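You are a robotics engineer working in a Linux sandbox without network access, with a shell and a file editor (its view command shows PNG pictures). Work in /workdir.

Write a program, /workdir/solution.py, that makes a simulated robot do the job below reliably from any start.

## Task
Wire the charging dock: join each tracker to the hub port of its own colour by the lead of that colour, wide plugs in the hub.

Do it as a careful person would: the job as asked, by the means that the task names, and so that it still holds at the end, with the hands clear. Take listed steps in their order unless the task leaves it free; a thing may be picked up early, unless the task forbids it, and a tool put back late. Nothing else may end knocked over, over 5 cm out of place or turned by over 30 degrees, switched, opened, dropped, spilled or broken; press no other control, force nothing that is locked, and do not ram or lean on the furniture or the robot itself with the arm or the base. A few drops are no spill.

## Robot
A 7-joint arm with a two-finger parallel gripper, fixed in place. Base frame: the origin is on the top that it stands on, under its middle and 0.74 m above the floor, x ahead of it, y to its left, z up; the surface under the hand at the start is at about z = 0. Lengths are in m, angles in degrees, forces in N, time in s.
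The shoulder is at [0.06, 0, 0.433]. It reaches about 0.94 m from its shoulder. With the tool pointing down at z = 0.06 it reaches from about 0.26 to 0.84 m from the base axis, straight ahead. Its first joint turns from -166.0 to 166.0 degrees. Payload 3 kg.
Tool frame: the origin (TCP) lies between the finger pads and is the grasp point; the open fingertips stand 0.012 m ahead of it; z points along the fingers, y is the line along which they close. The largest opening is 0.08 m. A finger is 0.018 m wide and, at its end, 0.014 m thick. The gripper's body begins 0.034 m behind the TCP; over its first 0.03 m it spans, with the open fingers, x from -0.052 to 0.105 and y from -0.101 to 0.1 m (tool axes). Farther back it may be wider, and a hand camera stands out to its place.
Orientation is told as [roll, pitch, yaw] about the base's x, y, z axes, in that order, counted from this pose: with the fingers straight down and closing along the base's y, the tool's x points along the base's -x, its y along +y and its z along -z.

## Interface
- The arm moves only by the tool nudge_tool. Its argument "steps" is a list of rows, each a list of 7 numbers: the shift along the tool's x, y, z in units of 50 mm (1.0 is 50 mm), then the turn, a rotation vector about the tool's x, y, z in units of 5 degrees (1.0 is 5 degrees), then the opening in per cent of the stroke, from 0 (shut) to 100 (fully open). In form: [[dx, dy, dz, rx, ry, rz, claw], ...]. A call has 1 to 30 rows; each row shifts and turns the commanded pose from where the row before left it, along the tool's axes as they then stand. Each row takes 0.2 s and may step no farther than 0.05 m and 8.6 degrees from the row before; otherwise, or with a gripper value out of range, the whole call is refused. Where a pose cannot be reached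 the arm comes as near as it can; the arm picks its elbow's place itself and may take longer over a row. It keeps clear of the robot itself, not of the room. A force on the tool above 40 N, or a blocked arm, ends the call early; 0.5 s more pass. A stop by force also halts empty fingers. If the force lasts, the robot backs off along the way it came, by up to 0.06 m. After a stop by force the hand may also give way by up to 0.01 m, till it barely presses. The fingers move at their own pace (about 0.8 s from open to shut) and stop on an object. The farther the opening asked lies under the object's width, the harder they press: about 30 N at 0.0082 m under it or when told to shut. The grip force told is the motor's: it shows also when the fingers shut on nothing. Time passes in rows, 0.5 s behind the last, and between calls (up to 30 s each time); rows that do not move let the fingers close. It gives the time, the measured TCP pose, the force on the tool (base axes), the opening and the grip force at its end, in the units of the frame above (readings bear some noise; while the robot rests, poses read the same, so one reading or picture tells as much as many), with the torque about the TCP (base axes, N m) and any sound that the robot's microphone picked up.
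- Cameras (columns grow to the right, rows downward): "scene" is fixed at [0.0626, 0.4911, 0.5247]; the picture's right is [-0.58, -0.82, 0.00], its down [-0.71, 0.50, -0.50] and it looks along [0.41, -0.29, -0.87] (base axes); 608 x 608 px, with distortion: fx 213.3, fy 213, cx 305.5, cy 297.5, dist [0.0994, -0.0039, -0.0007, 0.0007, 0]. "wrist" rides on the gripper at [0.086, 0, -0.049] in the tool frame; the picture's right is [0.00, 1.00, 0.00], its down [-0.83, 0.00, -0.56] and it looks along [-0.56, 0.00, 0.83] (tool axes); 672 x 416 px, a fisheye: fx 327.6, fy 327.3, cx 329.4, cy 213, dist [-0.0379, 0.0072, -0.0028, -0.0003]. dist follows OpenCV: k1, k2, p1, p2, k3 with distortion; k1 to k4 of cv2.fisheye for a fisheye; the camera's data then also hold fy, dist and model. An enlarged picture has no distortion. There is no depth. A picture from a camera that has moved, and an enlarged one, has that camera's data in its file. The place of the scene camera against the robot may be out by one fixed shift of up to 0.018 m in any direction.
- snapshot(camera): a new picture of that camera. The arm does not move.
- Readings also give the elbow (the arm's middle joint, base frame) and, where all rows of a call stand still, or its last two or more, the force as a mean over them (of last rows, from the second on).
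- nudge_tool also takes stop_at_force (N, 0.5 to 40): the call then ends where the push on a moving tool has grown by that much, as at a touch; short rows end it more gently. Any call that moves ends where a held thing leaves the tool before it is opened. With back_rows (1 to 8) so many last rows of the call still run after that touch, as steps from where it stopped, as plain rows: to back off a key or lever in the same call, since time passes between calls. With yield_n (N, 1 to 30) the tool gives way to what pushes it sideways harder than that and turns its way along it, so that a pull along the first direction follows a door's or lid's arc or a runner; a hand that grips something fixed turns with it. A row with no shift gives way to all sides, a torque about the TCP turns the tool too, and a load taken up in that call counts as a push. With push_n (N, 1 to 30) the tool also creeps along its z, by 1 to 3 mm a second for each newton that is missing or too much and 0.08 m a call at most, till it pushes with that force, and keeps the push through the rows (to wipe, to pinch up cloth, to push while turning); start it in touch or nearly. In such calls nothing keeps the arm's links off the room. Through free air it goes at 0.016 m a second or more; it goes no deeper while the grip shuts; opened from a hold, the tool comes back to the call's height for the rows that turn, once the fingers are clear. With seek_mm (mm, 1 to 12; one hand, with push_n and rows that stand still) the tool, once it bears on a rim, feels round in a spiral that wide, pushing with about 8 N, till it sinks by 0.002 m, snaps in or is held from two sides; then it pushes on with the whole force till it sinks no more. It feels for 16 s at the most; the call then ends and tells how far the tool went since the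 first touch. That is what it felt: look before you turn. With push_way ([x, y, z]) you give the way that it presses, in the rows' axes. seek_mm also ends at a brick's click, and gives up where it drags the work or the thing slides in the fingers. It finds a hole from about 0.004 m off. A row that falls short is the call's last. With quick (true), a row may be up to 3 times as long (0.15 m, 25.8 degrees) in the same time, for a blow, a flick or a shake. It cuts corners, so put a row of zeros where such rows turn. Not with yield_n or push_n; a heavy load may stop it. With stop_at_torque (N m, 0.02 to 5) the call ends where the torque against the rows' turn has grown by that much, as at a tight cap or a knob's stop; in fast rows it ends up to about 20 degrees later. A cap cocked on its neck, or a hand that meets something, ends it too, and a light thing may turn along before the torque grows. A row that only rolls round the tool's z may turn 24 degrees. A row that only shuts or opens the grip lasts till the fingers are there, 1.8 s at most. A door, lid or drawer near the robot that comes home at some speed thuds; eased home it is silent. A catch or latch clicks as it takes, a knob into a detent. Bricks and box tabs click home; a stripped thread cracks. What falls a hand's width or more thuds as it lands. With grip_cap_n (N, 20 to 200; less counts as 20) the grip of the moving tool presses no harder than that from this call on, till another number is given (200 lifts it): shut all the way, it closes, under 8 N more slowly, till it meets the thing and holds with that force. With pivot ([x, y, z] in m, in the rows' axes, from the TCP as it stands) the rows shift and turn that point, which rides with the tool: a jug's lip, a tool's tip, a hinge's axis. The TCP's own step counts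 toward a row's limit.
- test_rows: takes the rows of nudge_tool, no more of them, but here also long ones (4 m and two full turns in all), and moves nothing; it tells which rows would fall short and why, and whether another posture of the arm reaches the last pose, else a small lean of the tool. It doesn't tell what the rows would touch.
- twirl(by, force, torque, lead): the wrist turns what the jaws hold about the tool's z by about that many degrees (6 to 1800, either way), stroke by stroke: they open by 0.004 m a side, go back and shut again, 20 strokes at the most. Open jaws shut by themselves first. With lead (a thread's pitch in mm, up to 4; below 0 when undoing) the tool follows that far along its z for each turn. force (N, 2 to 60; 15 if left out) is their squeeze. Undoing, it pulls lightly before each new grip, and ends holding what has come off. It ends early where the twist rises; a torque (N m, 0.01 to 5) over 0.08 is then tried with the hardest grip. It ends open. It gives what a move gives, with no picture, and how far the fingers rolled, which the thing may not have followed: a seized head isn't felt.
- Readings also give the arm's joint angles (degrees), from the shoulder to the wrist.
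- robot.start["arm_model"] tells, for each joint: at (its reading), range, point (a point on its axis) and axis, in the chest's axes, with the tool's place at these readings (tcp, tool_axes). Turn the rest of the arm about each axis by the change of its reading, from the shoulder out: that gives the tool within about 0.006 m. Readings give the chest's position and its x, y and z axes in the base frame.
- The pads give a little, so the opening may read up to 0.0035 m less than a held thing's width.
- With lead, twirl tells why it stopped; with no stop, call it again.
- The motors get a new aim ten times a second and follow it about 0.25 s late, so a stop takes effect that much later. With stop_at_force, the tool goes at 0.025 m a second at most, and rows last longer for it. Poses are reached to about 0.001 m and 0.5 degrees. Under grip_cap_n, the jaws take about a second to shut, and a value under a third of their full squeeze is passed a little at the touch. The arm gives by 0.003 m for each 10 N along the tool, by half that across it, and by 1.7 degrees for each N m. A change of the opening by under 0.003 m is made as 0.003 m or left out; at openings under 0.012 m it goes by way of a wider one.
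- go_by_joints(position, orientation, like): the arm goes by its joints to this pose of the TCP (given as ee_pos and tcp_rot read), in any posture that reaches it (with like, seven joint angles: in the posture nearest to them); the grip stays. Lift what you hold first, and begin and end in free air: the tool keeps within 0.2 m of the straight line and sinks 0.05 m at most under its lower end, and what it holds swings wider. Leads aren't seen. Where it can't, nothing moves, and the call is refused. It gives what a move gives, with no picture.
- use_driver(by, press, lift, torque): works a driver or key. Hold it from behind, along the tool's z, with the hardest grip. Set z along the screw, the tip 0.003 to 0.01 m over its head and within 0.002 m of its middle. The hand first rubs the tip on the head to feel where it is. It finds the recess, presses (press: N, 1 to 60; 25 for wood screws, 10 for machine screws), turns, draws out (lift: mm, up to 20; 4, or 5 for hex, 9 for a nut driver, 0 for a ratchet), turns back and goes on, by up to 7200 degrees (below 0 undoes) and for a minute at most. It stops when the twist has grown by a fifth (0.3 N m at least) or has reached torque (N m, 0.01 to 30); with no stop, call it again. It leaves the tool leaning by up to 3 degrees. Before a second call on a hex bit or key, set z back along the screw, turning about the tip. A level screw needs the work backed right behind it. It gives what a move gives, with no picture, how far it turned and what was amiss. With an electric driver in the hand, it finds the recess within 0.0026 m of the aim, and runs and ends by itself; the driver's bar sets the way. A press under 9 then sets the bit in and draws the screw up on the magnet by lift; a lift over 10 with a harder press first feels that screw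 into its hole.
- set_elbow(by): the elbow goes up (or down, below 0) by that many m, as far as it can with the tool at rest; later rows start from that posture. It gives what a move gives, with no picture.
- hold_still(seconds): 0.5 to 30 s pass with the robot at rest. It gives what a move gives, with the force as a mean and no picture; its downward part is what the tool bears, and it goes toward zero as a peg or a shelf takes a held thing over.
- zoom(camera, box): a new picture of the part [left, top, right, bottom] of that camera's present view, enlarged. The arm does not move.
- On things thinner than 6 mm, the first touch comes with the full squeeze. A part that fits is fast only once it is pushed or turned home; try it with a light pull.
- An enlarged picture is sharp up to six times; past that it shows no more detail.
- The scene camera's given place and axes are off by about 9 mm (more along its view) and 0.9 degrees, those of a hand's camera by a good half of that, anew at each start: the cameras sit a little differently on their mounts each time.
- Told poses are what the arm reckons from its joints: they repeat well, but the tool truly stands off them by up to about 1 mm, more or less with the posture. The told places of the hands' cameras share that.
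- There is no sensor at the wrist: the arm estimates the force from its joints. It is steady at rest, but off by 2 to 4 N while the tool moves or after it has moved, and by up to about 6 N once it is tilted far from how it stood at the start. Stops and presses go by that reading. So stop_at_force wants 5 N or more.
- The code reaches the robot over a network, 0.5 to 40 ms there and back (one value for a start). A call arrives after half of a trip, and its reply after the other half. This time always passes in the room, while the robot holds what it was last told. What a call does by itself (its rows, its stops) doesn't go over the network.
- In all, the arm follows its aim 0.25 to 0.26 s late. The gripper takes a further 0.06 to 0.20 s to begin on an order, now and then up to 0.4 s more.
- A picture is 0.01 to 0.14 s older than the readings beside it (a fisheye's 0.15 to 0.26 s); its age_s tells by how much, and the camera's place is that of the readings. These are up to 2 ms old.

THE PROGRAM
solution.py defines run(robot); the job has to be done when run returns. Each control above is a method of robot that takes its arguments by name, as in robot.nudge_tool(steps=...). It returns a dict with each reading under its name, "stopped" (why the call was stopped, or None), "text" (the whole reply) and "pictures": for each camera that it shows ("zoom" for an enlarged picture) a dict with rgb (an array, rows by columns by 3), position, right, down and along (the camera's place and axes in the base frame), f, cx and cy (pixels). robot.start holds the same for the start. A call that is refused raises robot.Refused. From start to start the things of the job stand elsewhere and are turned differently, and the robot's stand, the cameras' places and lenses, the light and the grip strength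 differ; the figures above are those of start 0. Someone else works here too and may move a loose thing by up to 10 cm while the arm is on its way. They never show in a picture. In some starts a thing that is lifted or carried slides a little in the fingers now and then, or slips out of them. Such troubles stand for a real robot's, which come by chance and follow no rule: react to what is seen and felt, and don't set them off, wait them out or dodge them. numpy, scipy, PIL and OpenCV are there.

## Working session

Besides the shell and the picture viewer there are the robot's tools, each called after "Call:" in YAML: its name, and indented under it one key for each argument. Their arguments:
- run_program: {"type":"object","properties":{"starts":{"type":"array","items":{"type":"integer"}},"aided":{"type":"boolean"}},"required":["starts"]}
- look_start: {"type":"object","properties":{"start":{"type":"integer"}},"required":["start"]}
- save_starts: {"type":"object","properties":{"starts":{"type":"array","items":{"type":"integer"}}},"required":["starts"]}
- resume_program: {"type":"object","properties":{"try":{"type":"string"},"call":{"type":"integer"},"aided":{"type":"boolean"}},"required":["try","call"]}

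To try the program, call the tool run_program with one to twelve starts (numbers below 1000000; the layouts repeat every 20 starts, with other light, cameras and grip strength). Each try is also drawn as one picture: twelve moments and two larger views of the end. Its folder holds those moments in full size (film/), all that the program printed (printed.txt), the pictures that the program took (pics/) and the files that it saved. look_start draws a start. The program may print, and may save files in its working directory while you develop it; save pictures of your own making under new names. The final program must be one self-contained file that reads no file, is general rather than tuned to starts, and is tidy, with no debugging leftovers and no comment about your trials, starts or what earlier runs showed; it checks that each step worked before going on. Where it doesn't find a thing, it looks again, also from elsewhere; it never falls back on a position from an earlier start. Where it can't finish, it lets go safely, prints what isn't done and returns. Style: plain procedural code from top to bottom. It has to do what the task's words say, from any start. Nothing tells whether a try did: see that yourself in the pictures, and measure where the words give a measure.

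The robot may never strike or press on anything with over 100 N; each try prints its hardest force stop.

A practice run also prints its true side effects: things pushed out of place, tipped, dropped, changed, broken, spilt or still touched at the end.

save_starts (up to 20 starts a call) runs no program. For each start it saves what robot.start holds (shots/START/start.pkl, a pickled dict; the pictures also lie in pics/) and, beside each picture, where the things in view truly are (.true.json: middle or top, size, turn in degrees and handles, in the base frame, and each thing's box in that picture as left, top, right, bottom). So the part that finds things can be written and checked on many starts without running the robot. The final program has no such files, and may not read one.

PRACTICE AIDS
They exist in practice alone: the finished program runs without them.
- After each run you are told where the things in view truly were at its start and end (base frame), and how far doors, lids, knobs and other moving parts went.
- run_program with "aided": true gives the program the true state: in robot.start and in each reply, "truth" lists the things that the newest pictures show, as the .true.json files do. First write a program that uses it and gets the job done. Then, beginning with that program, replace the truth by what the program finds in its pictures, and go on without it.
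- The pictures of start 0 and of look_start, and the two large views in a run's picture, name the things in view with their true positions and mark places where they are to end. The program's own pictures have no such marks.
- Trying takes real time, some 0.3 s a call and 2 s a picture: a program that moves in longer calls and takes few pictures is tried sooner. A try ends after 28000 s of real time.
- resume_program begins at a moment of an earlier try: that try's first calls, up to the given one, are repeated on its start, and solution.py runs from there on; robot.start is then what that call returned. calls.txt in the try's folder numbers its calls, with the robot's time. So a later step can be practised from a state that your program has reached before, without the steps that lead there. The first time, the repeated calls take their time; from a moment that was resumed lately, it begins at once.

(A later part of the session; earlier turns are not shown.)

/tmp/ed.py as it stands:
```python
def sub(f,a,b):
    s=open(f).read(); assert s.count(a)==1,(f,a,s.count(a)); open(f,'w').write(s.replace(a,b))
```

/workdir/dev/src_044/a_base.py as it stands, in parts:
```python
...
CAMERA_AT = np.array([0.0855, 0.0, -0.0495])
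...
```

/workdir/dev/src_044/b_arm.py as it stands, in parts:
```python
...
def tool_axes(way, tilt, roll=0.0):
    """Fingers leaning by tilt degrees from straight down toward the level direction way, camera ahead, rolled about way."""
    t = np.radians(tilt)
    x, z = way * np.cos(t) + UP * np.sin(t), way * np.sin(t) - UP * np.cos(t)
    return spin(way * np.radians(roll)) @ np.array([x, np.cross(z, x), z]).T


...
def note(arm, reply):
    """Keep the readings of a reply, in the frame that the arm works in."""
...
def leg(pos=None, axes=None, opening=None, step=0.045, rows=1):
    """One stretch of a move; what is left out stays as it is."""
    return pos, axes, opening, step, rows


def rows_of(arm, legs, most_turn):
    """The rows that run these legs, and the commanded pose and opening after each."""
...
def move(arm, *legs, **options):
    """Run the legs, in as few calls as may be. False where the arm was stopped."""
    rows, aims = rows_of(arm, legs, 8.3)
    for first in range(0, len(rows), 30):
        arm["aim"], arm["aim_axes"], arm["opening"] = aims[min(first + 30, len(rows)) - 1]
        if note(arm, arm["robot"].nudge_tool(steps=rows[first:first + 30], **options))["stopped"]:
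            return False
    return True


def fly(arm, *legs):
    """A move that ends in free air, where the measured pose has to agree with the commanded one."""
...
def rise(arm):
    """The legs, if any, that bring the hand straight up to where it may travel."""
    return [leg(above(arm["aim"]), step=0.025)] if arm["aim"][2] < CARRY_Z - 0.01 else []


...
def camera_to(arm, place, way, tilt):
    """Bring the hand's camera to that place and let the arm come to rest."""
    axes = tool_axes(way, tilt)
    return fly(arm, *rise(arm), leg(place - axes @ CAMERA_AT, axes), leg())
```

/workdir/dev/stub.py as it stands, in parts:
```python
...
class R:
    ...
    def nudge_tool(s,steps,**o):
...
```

```bash
cd /workdir && python3 - <<'E'
import sys; sys.path.insert(0,'/tmp')
from ed import sub
sub('src/b_arm.py','''    """Bring the hand's camera to that place and let the arm come to rest."""
    axes = tool_axes(way, tilt)
    return fly(arm, *rise(arm), leg(place - axes @ CAMERA_AT, axes), leg())''','''    """Bring the hand's camera to that place and let the arm come to rest, since a picture is older than its readings."""
    axes = tool_axes(way, tilt)
    return fly(arm, *rise(arm), leg(place - axes @ CAMERA_AT, axes), leg(rows=3))''')
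E
dev/mk.sh dev/z_rest.py
```

```text
1890 solution.py
```

Call:
run_program:
  starts: [264,352]

```text
start 264: the program ran to its end; ended at 40 s after 50 calls; force stops 0; side effects: none; picture: runs/049_start264/film.png
truly, at the start (base frame, m): red lead middle [0.579, 0.437, 0.002]; wide red plug middle [0.579, 0.333, 0.005], turned 163.0 degrees; narrow red plug middle [0.522, 0.352, 0.005], turned 163.0 degrees; yellow lead middle [0.419, 0.416, 0.004]; wide yellow plug middle [0.467, 0.322, 0.005], turned -168.0 degrees; narrow yellow plug middle [0.408, 0.316, 0.005], turned -172.0 degrees; green lead middle [0.355, 0.471, 0.004]; wide green plug middle [0.347, 0.373, 0.005], turned 155.0 degrees; narrow green plug middle [0.292, 0.385, 0.005], turned 160.0 degrees; blue lead middle [0.236, 0.417, 0.002]; wide blue plug middle [0.274, 0.32, 0.005], turned -176.0 degrees; narrow blue plug middle [0.214, 0.317, 0.005], turned -176.0 degrees; white lead middle [0.136, 0.4, 0.002]; wide white plug middle [0.132, 0.296, 0.005], turned 161.0 degrees; narrow white plug middle [0.076, 0.317, 0.005], turned 161.0 degrees
truly, at the end (base frame, m): red lead middle [0.579, 0.437, 0.002]; wide red plug middle [0.579, 0.333, 0.005], turned 163.0 degrees; narrow red plug middle [0.522, 0.352, 0.005], turned 163.0 degrees; yellow lead middle [0.419, 0.416, 0.004]; wide yellow plug middle [0.467, 0.322, 0.005], turned -168.0 degrees; narrow yellow plug middle [0.408, 0.316, 0.005], turned -172.0 degrees; green lead middle [0.355, 0.471, 0.004]; wide green plug middle [0.347, 0.373, 0.005], turned 155.0 degrees; narrow green plug middle [0.292, 0.385, 0.005], turned 160.0 degrees; blue lead middle [0.236, 0.417, 0.002]; wide blue plug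 middle [0.274, 0.32, 0.005], turned -176.0 degrees; narrow blue plug middle [0.214, 0.317, 0.005], turned -176.0 degrees; white lead middle [0.136, 0.4, 0.002]; wide white plug middle [0.132, 0.296, 0.005], turned 161.0 degrees; narrow white plug middle [0.076, 0.317, 0.005], turned 161.0 degrees
All -0.7 30 [(0.246, 'seen', array([-0.07,  0.24]), 'told', array([-0.33,  0.12])), (0.22, 'seen', array([-0.17,  0.06]), 'told', array([-0.34,  0.09]))]
All 0 -15 [(0.219, 'seen', array([-0.01, -0.08]), 'told', array([-0.29,  0.19])), (0.226, 'seen', array([ 0.  , -0.03]), 'told', array([-0.28,  0.19]))]
All 0.7 35 [(0.228, 'seen', array([0.28, 0.24]), 'told', array([ 0.19, -0.12])), (0.225, 'seen', array([0.26, 0.19]), 'told', array([ 0.19, -0.12]))]
All 0 45 [(0.246, 'seen', array([-0.63,  0.27]), 'told', array([-0.13,  0.14])), (0.242, 'seen', array([-0.63,  0.23]), 'told', array([-0.11,  0.11]))]
All 0 45 [(0.238, 'seen', array([ 0.13, -0.02]), 'told', array([0.05, 0.07])), (0.245, 'seen', array([ 0.21, -0.01]), 'told', array([0.04, 0.05]))]
All -0.7 30 [(0.246, 'seen', array([-0.08,  0.07]), 'told', array([-0.07,  0.  ])), (0.243, 'seen', array([-0.06,  0.08]), 'told', array([-0.06, -0.  ]))]
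All 0 -15 [(0.232, 'seen', array([-0.16,  0.07]), 'told', array([-0.07, -0.05])), (0.229, 'seen', array([-0.13,  0.04]), 'told', array([-0.05, -0.04]))]
All 0.7 35 [(0.231, 'seen', array([ 0.06, -0.08]), 'told', array([0.02, 0.16])), (0.228, 'seen', array([ 0.06, -0.09]), 'told', array([0.06, 0.12]))]
All 0 45 [(0.248, 'seen', array([-0.46,  0.08]), 'told', array([-0.06, -0.3 ])), (0.245, 'seen', array([-0.42,  0.01]), 'told', array([-0.06, -0.31]))]
All 0 45 [(0.228, 'seen', array([0.21, 0.05]), 'told', array([0.37, 0.07])), (0.248, 'seen', array([0.22, 0.02]), 'told', array([0.37, 0.07]))]
real s 47 cpu 2.2

start 352: the program ran to its end; ended at 40 s after 50 calls; force stops 0; side effects: none; picture: runs/049_start352/film.png
truly, at the start (base frame, m): red lead middle [0.545, 0.437, 0.003]; wide red plug middle [0.608, 0.361, 0.005], turned -162.0 degrees; narrow red plug middle [0.555, 0.328, 0.005], turned -163.0 degrees; yellow lead middle [0.497, 0.455, 0.003]; wide yellow plug middle [0.496, 0.351, 0.005], turned 166.0 degrees; narrow yellow plug middle [0.441, 0.369, 0.005], turned 162.0 degrees; green lead middle [0.393, 0.397, 0.002]; wide green plug middle [0.415, 0.296, 0.005], turned 176.0 degrees; narrow green plug middle [0.356, 0.301, 0.005], turned 176.0 degrees; blue lead middle [0.225, 0.413, 0.002]; wide blue plug middle [0.253, 0.313, 0.005], turned 178.0 degrees; narrow blue plug middle [0.193, 0.316, 0.005], turned 178.0 degrees; white lead middle [0.104, 0.513, 0.002]; wide white plug middle [0.162, 0.426, 0.005], turned -163.0 degrees; narrow white plug middle [0.104, 0.41, 0.005], turned -163.0 degrees; cooler middle [-0.059, 0.443, 0.053], turned -180.0 degrees
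truly, at the end (base frame, m): red lead middle [0.545, 0.437, 0.003]; wide red plug middle [0.608, 0.361, 0.005], turned -162.0 degrees; narrow red plug middle [0.555, 0.328, 0.005], turned -163.0 degrees; yellow lead middle [0.497, 0.455, 0.003]; wide yellow plug middle [0.496, 0.351, 0.005], turned 166.0 degrees; narrow yellow plug middle [0.441, 0.369, 0.005], turned 162.0 degrees; green lead middle [0.393, 0.397, 0.002]; wide green plug middle [0.415, 0.296, 0.005], turned 176.0 degrees; narrow green plug middle [0.356, 0.301, 0.005], turned 176.0 degrees; blue lead middle [0.225, 0.413, 0.002]; wide blue plug middle [0.253, 0.313, 0.005], turned 178.0 degrees; narrow blue plug middle [0.193, 0.316, 0.005], turned 178.0 degrees; white lead middle [0.104, 0.513, 0.002]; wide white plug middle [0.162, 0.426, 0.005], turned -163.0 degrees; narrow white plug middle [0.104, 0.41, 0.005], turned -163.0 degrees
All -0.7 30 [(0.242, 'seen', array([ 0.42, -0.09]), 'told', array([ 0.27, -0.22])), (0.226, 'seen', array([0.48, 0.1 ]), 'told', array([ 0.27, -0.22]))]
All 0 -15 [(0.217, 'seen', array([ 0.13, -0.04]), 'told', array([ 0.02, -0.1 ])), (0.233, 'seen', array([ 0.1 , -0.09]), 'told', array([ 0.01, -0.1 ]))]
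All 0.7 35 [(0.234, 'seen', array([-0.05, -0.11]), 'told', array([-0.02,  0.12])), (0.241, 'seen', array([-0.09, -0.09]), 'told', array([-0. ,  0.1]))]
All 0 45 [(0.221, 'seen', array([-0.39,  0.36]), 'told', array([-0.3 ,  0.08])), (0.228, 'seen', array([-0.3 ,  0.25]), 'told', array([-0.26,  0.08]))]
All 0 45 [(0.237, 'seen', array([-0.5 , -0.12]), 'told', array([ 0.32, -0.11])), (0.22, 'seen', array([-0.04, -0.05]), 'told', array([ 0.34, -0.11]))]
All -0.7 30 [(0.23, 'seen', array([ 0.02, -0.08]), 'told', array([ 0.16, -0.09])), (0.237, 'seen', array([-0.02, -0.09]), 'told', array([ 0.18, -0.06]))]
All 0 -15 [(0.218, 'seen', array([ 0.04, -0.17]), 'told', array([ 0.02, -0.11])), (0.245, 'seen', array([ 0.02, -0.06]), 'told', array([ 0.02, -0.06]))]
All 0.7 35 [(0.246, 'seen', array([0.24, 0.14]), 'told', array([-0.2 , -0.03])), (0.219, 'seen', array([0.13, 0.14]), 'told', array([-0.21, -0.07]))]
All 0 45 [(0.222, 'seen', array([-0.47,  0.23]), 'told', array([-0.23, -0.01])), (0.229, 'seen', array([-0.42,  0.13]), 'told', array([-0.19, -0.06]))]
All 0 45 [(0.218, 'seen', array([0.62, 0.43]), 'told', array([ 0.33, -0.01])), (0.225, 'seen', array([0.66, 0.41]), 'told', array([ 0.37, -0.01]))]
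real s 55 cpu 2.1
```

```bash
cd /workdir && python3 - <<'E'
import sys; sys.path.insert(0,'/tmp')
from ed import sub
sub('src/b_arm.py','''    """Run the legs, in as few calls as may be. False where the arm was stopped."""
    rows, aims = rows_of(arm, legs, 8.3)
    for first in range(0, len(rows), 30):
        arm["aim"], arm["aim_axes"], arm["opening"] = aims[min(first + 30, len(rows)) - 1]
        if note(arm, arm["robot"].nudge_tool(steps=rows[first:first + 30], **options))["stopped"]:
            return False
''','''    """Run the legs, in as few calls as may be. False where the arm was stopped or a call was refused."""
    rows, aims = rows_of(arm, legs, 8.3)
    for first in range(0, len(rows), 30):
        try:
            reply = arm["robot"].nudge_tool(steps=rows[first:first + 30], **options)
        except arm["robot"].Refused:
            print("Not refused!")  #dbg
            return False
        arm["aim"], arm["aim_axes"], arm["opening"] = aims[min(first + 30, len(rows)) - 1]
        if note(arm, reply)["stopped"]:
            return False
''')
E
cat > dev/final.sh <<'E'
#!/bin/bash
cd /workdir; cat src/[a-z]_*.py | grep -v '#dbg$' > ${1:-solution.py}; python3 -m py_compile ${1:-solution.py} && wc -l ${1:-solution.py}
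E
chmod +x dev/final.sh; dev/final.sh /tmp/final.py; python3 -m pyflakes /tmp/final.py 2>&1 | head; grep -n "print(" /tmp/final.py; cp -r src dev/src_050; dev/mk.sh
```

```text
1812 /tmp/final.py
python3.13: No module named pyflakes
1782:        print("Not done: the dock's ports were not found, so no lead is plugged in.")
1812:    print("Not done: these plugs are not in their ports: " + ", ".join(left) if left else "All five leads are plugged in.")
1873 solution.py
```

Call:
run_program:
  starts: [264,404,413,417,416,400,401,402,408,414,418,405]

```text
start 264: the program ran to its end; ended at 1160 s after 726 calls; force stops 1, the hardest at 40 N; side effects: none; picture: runs/050_start264/film.png
truly, at the start (base frame, m): red lead middle [0.579, 0.437, 0.002]; wide red plug middle [0.579, 0.333, 0.005], turned 163.0 degrees; narrow red plug middle [0.522, 0.352, 0.005], turned 163.0 degrees; yellow lead middle [0.419, 0.416, 0.004]; wide yellow plug middle [0.467, 0.322, 0.005], turned -168.0 degrees; narrow yellow plug middle [0.408, 0.316, 0.005], turned -172.0 degrees; green lead middle [0.355, 0.471, 0.004]; wide green plug middle [0.347, 0.373, 0.005], turned 155.0 degrees; narrow green plug middle [0.292, 0.385, 0.005], turned 160.0 degrees; blue lead middle [0.236, 0.417, 0.002]; wide blue plug middle [0.274, 0.32, 0.005], turned -176.0 degrees; narrow blue plug middle [0.214, 0.317, 0.005], turned -176.0 degrees; white lead middle [0.136, 0.4, 0.002]; wide white plug middle [0.132, 0.296, 0.005], turned 161.0 degrees; narrow white plug middle [0.076, 0.317, 0.005], turned 161.0 degrees
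truly, at the end (base frame, m): red lead middle [0.455, 0.329, 0.027]; wide red plug middle [0.347, 0.286, 0.034], turned 175.0 degrees; narrow red plug middle [0.493, 0.286, 0.034], turned 0.0 degrees; yellow lead middle [0.433, 0.331, 0.028]; wide yellow plug middle [0.374, 0.285, 0.034], turned -177.0 degrees; narrow yellow plug middle [0.564, 0.286, 0.034], turned -177.0 degrees; green lead middle [0.241, 0.355, 0.019]; wide green plug middle [0.318, 0.285, 0.034], turned 177.0 degrees; narrow green plug middle [0.114, 0.286, 0.034], turned 176.0 degrees; blue lead middle [0.336, 0.372, 0.015]; wide blue plug middle [0.433, 0.285, 0.033], turned -179.0 degrees; narrow blue plug middle [0.259, 0.287, 0.033], turned 174.0 degrees; white lead middle [0.337, 0.393, 0.018]; wide white plug middle [0.404, 0.285, 0.034], turned -180.0 degrees; narrow white plug middle [0.195, 0.362, 0.005], turned 114.0 degrees; cooler middle [-0.059, 0.443, 0.053], turned -180.0 degrees
Not done: these plugs are not in their ports: narrow white
real s 1710 cpu 202.8

start 404: the program ran to its end; ended at 722 s after 451 calls; force stops 2, the hardest at 40 N; side effects: none; picture: runs/050_start404/film.png
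truly, at the start (base frame, m): red lead middle [0.58, 0.437, 0.002]; wide red plug middle [0.579, 0.333, 0.005], turned 163.0 degrees; narrow red plug middle [0.522, 0.352, 0.005], turned 163.0 degrees; yellow lead middle [0.419, 0.416, 0.004]; wide yellow plug middle [0.467, 0.322, 0.005], turned -168.0 degrees; narrow yellow plug middle [0.408, 0.315, 0.005], turned -172.0 degrees; green lead middle [0.355, 0.471, 0.004]; wide green plug middle [0.347, 0.373, 0.005], turned 155.0 degrees; narrow green plug middle [0.292, 0.385, 0.005], turned 160.0 degrees; blue lead middle [0.236, 0.417, 0.002]; wide blue plug middle [0.274, 0.32, 0.005], turned -176.0 degrees; narrow blue plug middle [0.214, 0.317, 0.005], turned -176.0 degrees; white lead middle [0.137, 0.4, 0.002]; wide white plug middle [0.132, 0.296, 0.005], turned 161.0 degrees; narrow white plug middle [0.076, 0.317, 0.005], turned 161.0 degrees; cooler middle [-0.058, 0.443, 0.053], turned 180.0 degrees
truly, at the end (base frame, m): red lead middle [0.42, 0.363, 0.021]; wide red plug middle [0.346, 0.285, 0.034], turned 180.0 degrees; narrow red plug middle [0.493, 0.286, 0.034], turned -180.0 degrees; yellow lead middle [0.434, 0.329, 0.027]; wide yellow plug middle [0.375, 0.284, 0.034], turned 180.0 degrees; narrow yellow plug middle [0.564, 0.286, 0.034], turned -178.0 degrees; green lead middle [0.243, 0.354, 0.024]; wide green plug middle [0.318, 0.285, 0.033], turned 179.0 degrees; narrow green plug middle [0.113, 0.286, 0.034], turned 178.0 degrees; blue lead middle [0.326, 0.36, 0.019]; wide blue plug middle [0.432, 0.285, 0.034], turned -176.0 degrees; narrow blue plug middle [0.258, 0.286, 0.034], turned 177.0 degrees; white lead middle [0.293, 0.368, 0.025]; wide white plug middle [0.403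, 0.285, 0.034], turned -176.0 degrees; narrow white plug middle [0.185, 0.286, 0.035], turned 180.0 degrees; cooler middle [-0.058, 0.443, 0.053], turned 180.0 degrees
All five leads are plugged in.
real s 1101 cpu 103.0

start 413: the program ran to its end; ended at 392 s after 249 calls; force stops 0; side effects: none; picture: runs/050_start413/film.png
truly, at the start (base frame, m): red lead middle [0.45, 0.506, 0.002]; wide red plug middle [0.509, 0.421, 0.005], turned -164.0 degrees; narrow red plug middle [0.452, 0.403, 0.005], turned -164.0 degrees; yellow lead middle [0.416, 0.515, 0.003]; wide yellow plug middle [0.4, 0.409, 0.005], turned 156.0 degrees; narrow yellow plug middle [0.348, 0.441, 0.005], turned 156.0 degrees; green lead middle [0.399, 0.416, 0.004]; wide green plug middle [0.446, 0.328, 0.005], turned -164.0 degrees; narrow green plug middle [0.388, 0.313, 0.005], turned -164.0 degrees; blue lead middle [0.232, 0.458, 0.002]; wide blue plug middle [0.275, 0.363, 0.005], turned -171.0 degrees; narrow blue plug middle [0.217, 0.357, 0.005], turned -175.0 degrees; white lead middle [0.181, 0.479, 0.004]; wide white plug middle [0.164, 0.376, 0.005], turned 154.0 degrees; narrow white plug middle [0.111, 0.404, 0.005], turned 154.0 degrees; cooler middle [-0.058, 0.443, 0.053], turned 180.0 degrees
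truly, at the end (base frame, m): red lead middle [0.42, 0.363, 0.02]; wide red plug middle [0.346, 0.284, 0.034], turned 180.0 degrees; narrow red plug middle [0.492, 0.286, 0.034], turned -179.0 degrees; yellow lead middle [0.465, 0.37, 0.02]; wide yellow plug middle [0.375, 0.284, 0.034], turned 0.0 degrees; narrow yellow plug middle [0.565, 0.286, 0.034], turned -180.0 degrees; green lead middle [0.223, 0.369, 0.017]; wide green plug middle [0.316, 0.285, 0.034], turned -178.0 degrees; narrow green plug middle [0.114, 0.286, 0.034], turned 178.0 degrees; blue lead middle [0.338, 0.373, 0.02]; wide blue plug middle [0.433, 0.285, 0.034], turned -180.0 degrees; narrow blue plug middle [0.258, 0.286, 0.034], turned 177.0 degrees; white lead middle [0.295, 0.367, 0.022]; wide white plug middle [0.404, 0.284, 0.034], turned -180.0 degrees; narrow white plug middle [0.185, 0.287, 0.033], turned -178.0 degrees; cooler middle [-0.058, 0.443, 0.053], turned 180.0 degrees
All five leads are plugged in.
real s 695 cpu 54.2

start 417: the program ran to its end; ended at 504 s after 307 calls; force stops 0; side effects: none; picture: runs/050_start417/film.png
truly, at the start (base frame, m): red lead middle [0.522, 0.473, 0.003]; wide red plug middle [0.595, 0.4, 0.005], turned -151.0 degrees; narrow red plug middle [0.542, 0.371, 0.005], turned -153.0 degrees; yellow lead middle [0.486, 0.473, 0.003]; wide yellow plug middle [0.489, 0.362, 0.005], turned 172.0 degrees; narrow yellow plug middle [0.436, 0.391, 0.005], turned 170.0 degrees; green lead middle [0.328, 0.407, 0.002]; wide green plug middle [0.375, 0.314, 0.005], turned -170.0 degrees; narrow green plug middle [0.316, 0.305, 0.005], turned -170.0 degrees; blue lead middle [0.238, 0.43, 0.002]; wide blue plug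 middle [0.268, 0.33, 0.005], turned 180.0 degrees; narrow blue plug middle [0.208, 0.332, 0.005], turned 180.0 degrees; white lead middle [0.141, 0.42, 0.002]; wide white plug middle [0.136, 0.316, 0.005], turned 161.0 degrees; narrow white plug middle [0.08, 0.337, 0.005], turned 161.0 degrees; cooler middle [-0.058, 0.443, 0.053], turned 180.0 degrees
truly, at the end (base frame, m): red lead middle [0.42, 0.364, 0.02]; wide red plug middle [0.346, 0.284, 0.034], turned 180.0 degrees; narrow red plug middle [0.492, 0.286, 0.034], turned -176.0 degrees; yellow lead middle [0.468, 0.355, 0.02]; wide yellow plug middle [0.375, 0.285, 0.034], turned 179.0 degrees; narrow yellow plug middle [0.564, 0.286, 0.034], turned -177.0 degrees; green lead middle [0.218, 0.37, 0.019]; wide green plug middle [0.317, 0.285, 0.034], turned -180.0 degrees; narrow green plug middle [0.114, 0.286, 0.034], turned 177.0 degrees; blue lead middle [0.337, 0.374, 0.017]; wide blue plug middle [0.432, 0.285, 0.034], turned -176.0 degrees; narrow blue plug middle [0.257, 0.287, 0.034], turned -180.0 degrees; white lead middle [0.294, 0.366, 0.021]; wide white plug middle [0.404, 0.284, 0.034], turned -180.0 degrees; narrow white plug middle [0.185, 0.286, 0.034], turned -180.0 degrees; cooler middle [-0.058, 0.443, 0.053], turned 180.0 degrees
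All five leads are plugged in.
real s 822 cpu 63.4

start 416: the program ran to its end; ended at 369 s after 236 calls; force stops 0; side effects: none; picture: runs/050_start416/film.png
truly, at the start (base frame, m): red lead middle [0.571, 0.475, 0.002]; wide red plug middle [0.604, 0.376, 0.005], turned -179.0 degrees; narrow red plug middle [0.544, 0.376, 0.005], turned -179.0 degrees; yellow lead middle [0.498, 0.401, 0.002]; wide yellow plug middle [0.51, 0.298, 0.005], turned 170.0 degrees; narrow yellow plug middle [0.451, 0.31, 0.005], turned 170.0 degrees; green lead middle [0.354, 0.394, 0.002]; wide green plug middle [0.381, 0.294, 0.005], turned 179.0 degrees; narrow green plug middle [0.321, 0.296, 0.005], turned 179.0 degrees; blue lead middle [0.276, 0.395, 0.002]; wide blue plug middle [0.285, 0.292, 0.005], turned 168.0 degrees; narrow blue plug middle [0.227, 0.305, 0.005], turned 168.0 degrees; white lead middle [0.046, 0.445, 0.002]; wide white plug middle [0.11, 0.363, 0.005], turned -159.0 degrees; narrow white plug middle [0.054, 0.342, 0.005], turned -159.0 degrees
truly, at the end (base frame, m): red lead middle [0.42, 0.364, 0.019]; wide red plug middle [0.346, 0.285, 0.034], turned 180.0 degrees; narrow red plug middle [0.492, 0.287, 0.033], turned -178.0 degrees; yellow lead middle [0.469, 0.353, 0.019]; wide yellow plug middle [0.375, 0.285, 0.034], turned 180.0 degrees; narrow yellow plug middle [0.564, 0.286, 0.034], turned -177.0 degrees; green lead middle [0.218, 0.369, 0.017]; wide green plug middle [0.317, 0.285, 0.034], turned -180.0 degrees; narrow green plug middle [0.114, 0.286, 0.034], turned 177.0 degrees; blue lead middle [0.346, 0.374, 0.015]; wide blue plug middle [0.433, 0.285, 0.033], turned -179.0 degrees; narrow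 blue plug middle [0.258, 0.286, 0.034], turned 179.0 degrees; white lead middle [0.296, 0.367, 0.02]; wide white plug middle [0.404, 0.285, 0.034], turned -180.0 degrees; narrow white plug middle [0.185, 0.286, 0.033], turned 180.0 degrees; cooler middle [-0.059, 0.443, 0.053], turned 180.0 degrees
All five leads are plugged in.
real s 652 cpu 56.9

start 400: the program ran to its end; ended at 701 s after 430 calls; force stops 0; side effects: none; picture: runs/050_start400/film.png
truly, at the start (base frame, m): red lead middle [0.527, 0.468, 0.002]; wide red plug middle [0.518, 0.364, 0.005], turned 158.0 degrees; narrow red plug middle [0.463, 0.388, 0.005], turned 158.0 degrees; yellow lead middle [0.43, 0.399, 0.002]; wide yellow plug middle [0.417, 0.294, 0.005], turned 153.0 degrees; narrow yellow plug middle [0.364, 0.322, 0.005], turned 153.0 degrees; green lead middle [0.208, 0.436, 0.002]; wide green plug middle [0.264, 0.346, 0.005], turned -163.0 degrees; narrow green plug middle [0.205, 0.336, 0.005], turned -166.0 degrees; blue lead middle [0.127, 0.479, 0.002]; wide blue plug middle [0.142, 0.379, 0.005], turned 173.0 degrees; narrow blue plug middle [0.095, 0.383, 0.005], turned 172.0 degrees; white lead middle [0.001, 0.424, 0.002]; wide white plug middle [0.04, 0.328, 0.005], turned -175.0 degrees; narrow white plug middle [-0.02, 0.324, 0.005], turned -175.0 degrees; cooler middle [-0.158, 0.443, 0.053], turned 180.0 degrees
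truly, at the end (base frame, m): red lead middle [0.319, 0.363, 0.019]; wide red plug middle [0.246, 0.285, 0.034], turned 179.0 degrees; narrow red plug middle [0.392, 0.286, 0.034], turned -178.0 degrees; yellow lead middle [0.37, 0.352, 0.018]; wide yellow plug middle [0.275, 0.285, 0.034], turned 180.0 degrees; narrow yellow plug middle [0.465, 0.286, 0.034], turned -179.0 degrees; green lead middle [0.133, 0.364, 0.022]; wide green plug middle [0.218, 0.285, 0.034], turned 179.0 degrees; narrow green plug middle [0.014, 0.286, 0.034], turned 176.0 degrees; blue lead middle [0.214, 0.356, 0.029]; wide blue plug middle [0.332, 0.286, 0.034], turned -175.0 degrees; narrow blue plug middle [0.157, 0.286, 0.034], turned 1.0 degrees; white lead middle [0.196, 0.365, 0.018]; wide white plug middle [0.304, 0.285, 0.034], turned -179.0 degrees; narrow white plug middle [0.086, 0.286, 0.034], turned 179.0 degrees; cooler middle [-0.158, 0.443, 0.053], turned 180.0 degrees
All five leads are plugged in.
real s 1141 cpu 82.3

start 401: the program ran to its end; ended at 350 s after 203 calls; force stops 0; side effects: none; picture: runs/050_start401/film.png
truly, at the start (base frame, m): red lead middle [0.59, 0.426, 0.002]; wide red plug middle [0.608, 0.323, 0.005], turned 173.0 degrees; narrow red plug middle [0.548, 0.332, 0.005], turned 173.0 degrees; yellow lead middle [0.445, 0.454, 0.002]; wide yellow plug middle [0.486, 0.358, 0.005], turned -174.0 degrees; narrow yellow plug middle [0.427, 0.353, 0.005], turned -174.0 degrees; green lead middle [0.304, 0.458, 0.003]; wide green plug middle [0.361, 0.371, 0.005], turned -164.0 degrees; narrow green plug middle [0.303, 0.356, 0.005], turned -165.0 degrees; blue lead middle [0.281, 0.451, 0.004]; wide blue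 plug middle [0.255, 0.334, 0.005], turned 159.0 degrees; narrow blue plug middle [0.207, 0.402, 0.005], turned 155.0 degrees; white lead middle [0.133, 0.425, 0.002]; wide white plug middle [0.157, 0.324, 0.005], turned 177.0 degrees; narrow white plug middle [0.098, 0.329, 0.005], turned 177.0 degrees
truly, at the end (base frame, m): red lead middle [0.42, 0.363, 0.02]; wide red plug middle [0.346, 0.284, 0.034], turned 180.0 degrees; narrow red plug middle [0.493, 0.286, 0.034], turned -180.0 degrees; yellow lead middle [0.469, 0.354, 0.019]; wide yellow plug middle [0.375, 0.285, 0.034], turned 179.0 degrees; narrow yellow plug middle [0.564, 0.287, 0.034], turned -177.0 degrees; green lead middle [0.215, 0.37, 0.018]; wide green plug middle [0.316, 0.285, 0.034], turned -178.0 degrees; narrow green plug middle [0.114, 0.286, 0.034], turned 179.0 degrees; blue lead middle [0.346, 0.374, 0.016]; wide blue plug middle [0.433, 0.284, 0.034], turned -180.0 degrees; narrow blue plug middle [0.258, 0.286, 0.033], turned 179.0 degrees; white lead middle [0.295, 0.366, 0.022]; wide white plug middle [0.404, 0.284, 0.034], turned -180.0 degrees; narrow white plug middle [0.185, 0.286, 0.035], turned -178.0 degrees; cooler middle [-0.058, 0.443, 0.053], turned 180.0 degrees
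All five leads are plugged in.
real s 651 cpu 56.2

start 402: the program ran to its end; ended at 361 s after 232 calls; force stops 0; side effects: none; picture: runs/050_start402/film.png
truly, at the start (base frame, m): red lead middle [0.381, 0.537, 0.0]; wide red plug middle [0.411, 0.438, 0.005], turned -180.0 degrees; narrow red plug middle [0.351, 0.439, 0.005], turned -180.0 degrees; yellow lead middle [0.427, 0.41, 0.004]; wide yellow plug middle [0.441, 0.309, 0.005], turned 171.0 degrees; narrow yellow plug middle [0.382, 0.319, 0.005], turned 171.0 degrees; green lead middle [0.283, 0.427, 0.002]; wide green plug middle [0.25, 0.329, 0.005], turned 145.0 degrees; narrow green plug middle [0.202, 0.364, 0.005], turned 145.0 degrees; blue lead middle [0.11, 0.455, 0.002]; wide blue plug middle [0.143, 0.356, 0.005], turned -179.0 degrees; narrow blue plug middle [0.083, 0.356, 0.005], turned -179.0 degrees; white lead middle [0.012, 0.473, 0.002]; wide white plug middle [0.046, 0.375, 0.005], turned -178.0 degrees; narrow white plug middle [-0.014, 0.374, 0.005], turned -178.0 degrees; cooler middle [-0.158, 0.443, 0.053], turned 180.0 degrees
truly, at the end (base frame, m): red lead middle [0.319, 0.363, 0.019]; wide red plug middle [0.247, 0.285, 0.034], turned 179.0 degrees; narrow red plug middle [0.392, 0.286, 0.033], turned -178.0 degrees; yellow lead middle [0.38, 0.368, 0.017]; wide yellow plug middle [0.275, 0.285, 0.034], turned 179.0 degrees; narrow yellow plug middle [0.465, 0.286, 0.033], turned 1.0 degrees; green lead middle [0.12, 0.37, 0.016]; wide green plug middle [0.217, 0.285, 0.034], turned -179.0 degrees; narrow green plug middle [0.014, 0.286, 0.033], turned 178.0 degrees; blue lead middle [0.239, 0.374, 0.018]; wide blue plug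 middle [0.332, 0.286, 0.033], turned -178.0 degrees; narrow blue plug middle [0.157, 0.286, 0.034], turned 180.0 degrees; white lead middle [0.196, 0.367, 0.02]; wide white plug middle [0.304, 0.284, 0.034], turned -180.0 degrees; narrow white plug middle [0.085, 0.286, 0.032], turned -180.0 degrees; cooler middle [-0.158, 0.443, 0.053], turned 180.0 degrees
All five leads are plugged in.
real s 626 cpu 54.5

start 408: the program ran to its end; ended at 394 s after 250 calls; force stops 1, the hardest at 40 N; side effects: none; picture: runs/050_start408/film.png
truly, at the start (base frame, m): red lead middle [0.373, 0.466, 0.002]; wide red plug middle [0.419, 0.372, 0.005], turned -170.0 degrees; narrow red plug middle [0.36, 0.364, 0.005], turned -170.0 degrees; yellow lead middle [0.275, 0.438, 0.002]; wide yellow plug middle [0.297, 0.337, 0.005], turned 175.0 degrees; narrow yellow plug middle [0.238, 0.343, 0.005], turned 175.0 degrees; green lead middle [0.333, 0.357, 0.007]; wide green plug middle [0.372, 0.262, 0.005], turned -177.0 degrees; narrow green plug middle [0.312, 0.26, 0.005], turned -177.0 degrees; blue lead middle [0.155, 0.432, 0.002]; wide blue plug middle [0.155, 0.328, 0.005], turned 163.0 degrees; narrow blue plug middle [0.098, 0.347, 0.005], turned 163.0 degrees; white lead middle [-0.017, 0.366, 0.002]; wide white plug middle [0.047, 0.284, 0.005], turned -159.0 degrees; narrow white plug middle [-0.01, 0.264, 0.005], turned -159.0 degrees
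truly, at the end (base frame, m): red lead middle [0.319, 0.313, 0.02]; wide red plug middle [0.246, 0.235, 0.034], turned 180.0 degrees; narrow red plug middle [0.393, 0.236, 0.034], turned -179.0 degrees; yellow lead middle [0.369, 0.311, 0.026]; wide yellow plug middle [0.276, 0.236, 0.033], turned 179.0 degrees; narrow yellow plug middle [0.465, 0.236, 0.034], turned -179.0 degrees; green lead middle [0.136, 0.313, 0.023]; wide green plug middle [0.217, 0.235, 0.033], turned 179.0 degrees; narrow green plug middle [0.014, 0.236, 0.034], turned 176.0 degrees; blue lead middle [0.219, 0.308, 0.024]; wide blue plug middle [0.332, 0.236, 0.033], turned -175.0 degrees; narrow blue plug middle [0.156, 0.236, 0.034], turned -175.0 degrees; white lead middle [0.196, 0.315, 0.017]; wide white plug middle [0.304, 0.235, 0.034], turned -180.0 degrees; narrow white plug middle [0.085, 0.236, 0.034], turned 180.0 degrees; cooler middle [-0.158, 0.393, 0.053], turned 180.0 degrees
All five leads are plugged in.
real s 710 cpu 59.0

start 414: the program ran to its end; ended at 385 s after 245 calls; force stops 0; side effects: none; picture: runs/050_start414/film.png
truly, at the start (base frame, m): red lead middle [0.543, 0.496, 0.003]; wide red plug middle [0.57, 0.395, 0.005], turned 178.0 degrees; narrow red plug middle [0.51, 0.399, 0.005], turned 178.0 degrees; yellow lead middle [0.508, 0.408, 0.002]; wide yellow plug middle [0.529, 0.306, 0.005], turned 175.0 degrees; narrow yellow plug middle [0.469, 0.313, 0.005], turned 175.0 degrees; green lead middle [0.336, 0.452, 0.002]; wide green plug middle [0.366, 0.352, 0.005], turned 180.0 degrees; narrow green plug middle [0.306, 0.353, 0.005], turned 180.0 degrees; blue lead middle [0.26, 0.431, 0.002]; wide blue plug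 middle [0.27, 0.327, 0.005], turned 169.0 degrees; narrow blue plug middle [0.212, 0.34, 0.005], turned 169.0 degrees; white lead middle [0.046, 0.461, 0.002]; wide white plug middle [0.128, 0.398, 0.005], turned -144.0 degrees; narrow white plug middle [0.079, 0.364, 0.005], turned -144.0 degrees; cooler middle [-0.058, 0.443, 0.053], turned 180.0 degrees
truly, at the end (base frame, m): red lead middle [0.419, 0.364, 0.019]; wide red plug middle [0.346, 0.284, 0.034], turned 180.0 degrees; narrow red plug middle [0.492, 0.286, 0.033], turned -177.0 degrees; yellow lead middle [0.468, 0.353, 0.018]; wide yellow plug middle [0.375, 0.285, 0.034], turned 179.0 degrees; narrow yellow plug middle [0.564, 0.286, 0.034], turned -177.0 degrees; green lead middle [0.219, 0.37, 0.017]; wide green plug middle [0.317, 0.285, 0.034], turned -180.0 degrees; narrow green plug middle [0.114, 0.286, 0.034], turned 176.0 degrees; blue lead middle [0.337, 0.372, 0.02]; wide blue plug middle [0.433, 0.285, 0.034], turned -179.0 degrees; narrow blue plug middle [0.258, 0.286, 0.034], turned 177.0 degrees; white lead middle [0.303, 0.362, 0.017]; wide white plug middle [0.404, 0.284, 0.034], turned -180.0 degrees; narrow white plug middle [0.185, 0.286, 0.034], turned -179.0 degrees; cooler middle [-0.058, 0.443, 0.053], turned 180.0 degrees
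All five leads are plugged in.
real s 686 cpu 56.1

start 418: the program ran to its end; ended at 352 s after 216 calls; force stops 0; side effects: none; picture: runs/050_start418/film.png
truly, at the start (base frame, m): red lead middle [0.468, 0.53, 0.001]; wide red plug middle [0.504, 0.432, 0.005], turned -177.0 degrees; narrow red plug middle [0.444, 0.431, 0.005], turned -177.0 degrees; yellow lead middle [0.518, 0.409, 0.004]; wide yellow plug middle [0.5, 0.308, 0.005], turned 152.0 degrees; narrow yellow plug middle [0.448, 0.336, 0.005], turned 152.0 degrees; green lead middle [0.299, 0.459, 0.002]; wide green plug middle [0.367, 0.38, 0.005], turned -155.0 degrees; narrow green plug middle [0.312, 0.358, 0.005], turned -157.0 degrees; blue lead middle [0.226, 0.482, 0.003]; wide blue plug middle [0.253, 0.38, 0.005], turned -179.0 degrees; narrow blue plug middle [0.207, 0.387, 0.005], turned -176.0 degrees; white lead middle [0.138, 0.481, 0.002]; wide white plug middle [0.148, 0.376, 0.005], turned 174.0 degrees; narrow white plug middle [0.091, 0.392, 0.005], turned 166.0 degrees
truly, at the end (base frame, m): red lead middle [0.418, 0.363, 0.018]; wide red plug middle [0.346, 0.284, 0.034], turned 180.0 degrees; narrow red plug middle [0.492, 0.287, 0.033], turned -176.0 degrees; yellow lead middle [0.474, 0.35, 0.02]; wide yellow plug middle [0.376, 0.285, 0.034], turned 178.0 degrees; narrow yellow plug middle [0.565, 0.286, 0.034], turned -179.0 degrees; green lead middle [0.227, 0.37, 0.017]; wide green plug middle [0.317, 0.285, 0.033], turned -178.0 degrees; narrow green plug middle [0.115, 0.286, 0.034], turned 174.0 degrees; blue lead middle [0.337, 0.372, 0.019]; wide blue plug middle [0.433, 0.284, 0.034], turned 180.0 degrees; narrow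 blue plug middle [0.258, 0.286, 0.034], turned 179.0 degrees; white lead middle [0.296, 0.367, 0.021]; wide white plug middle [0.404, 0.284, 0.034], turned -180.0 degrees; narrow white plug middle [0.185, 0.286, 0.033], turned 180.0 degrees; cooler middle [-0.058, 0.443, 0.053], turned 180.0 degrees
All five leads are plugged in.
real s 627 cpu 57.3

start 405: the program ran to its end; ended at 362 s after 214 calls; force stops 0; side effects: none; picture: runs/050_start405/film.png
truly, at the start (base frame, m): red lead middle [0.553, 0.426, 0.003]; wide red plug middle [0.588, 0.329, 0.005], turned -176.0 degrees; narrow red plug middle [0.528, 0.326, 0.005], turned -179.0 degrees; yellow lead middle [0.494, 0.473, 0.002]; wide yellow plug middle [0.458, 0.375, 0.005], turned 149.0 degrees; narrow yellow plug middle [0.412, 0.412, 0.005], turned 142.0 degrees; green lead middle [0.326, 0.443, 0.002]; wide green plug middle [0.357, 0.343, 0.005], turned -180.0 degrees; narrow green plug middle [0.297, 0.344, 0.005], turned -180.0 degrees; blue lead middle [0.196, 0.424, 0.002]; wide blue plug middle [0.239, 0.329, 0.005], turned -173.0 degrees; narrow blue plug middle [0.179, 0.323, 0.005], turned -173.0 degrees; white lead middle [0.056, 0.439, 0.002]; wide white plug middle [0.129, 0.365, 0.005], turned -152.0 degrees; narrow white plug middle [0.076, 0.338, 0.005], turned -152.0 degrees
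truly, at the end (base frame, m): red lead middle [0.431, 0.368, 0.025]; wide red plug middle [0.346, 0.284, 0.034], turned 180.0 degrees; narrow red plug middle [0.493, 0.286, 0.034], turned -179.0 degrees; yellow lead middle [0.469, 0.355, 0.021]; wide yellow plug middle [0.376, 0.285, 0.034], turned 179.0 degrees; narrow yellow plug middle [0.564, 0.286, 0.034], turned -177.0 degrees; green lead middle [0.216, 0.37, 0.018]; wide green plug middle [0.316, 0.285, 0.034], turned -178.0 degrees; narrow green plug middle [0.114, 0.286, 0.034], turned 178.0 degrees; blue lead middle [0.333, 0.371, 0.021]; wide blue plug middle [0.433, 0.285, 0.034], turned -179.0 degrees; narrow blue plug middle [0.258, 0.286, 0.034], turned 179.0 degrees; white lead middle [0.3, 0.364, 0.019]; wide white plug middle [0.404, 0.285, 0.034], turned -179.0 degrees; narrow white plug middle [0.185, 0.286, 0.035], turned -178.0 degrees; cooler middle [-0.058, 0.443, 0.053], turned 180.0 degrees
All five leads are plugged in.
real s 666 cpu 53.8
```

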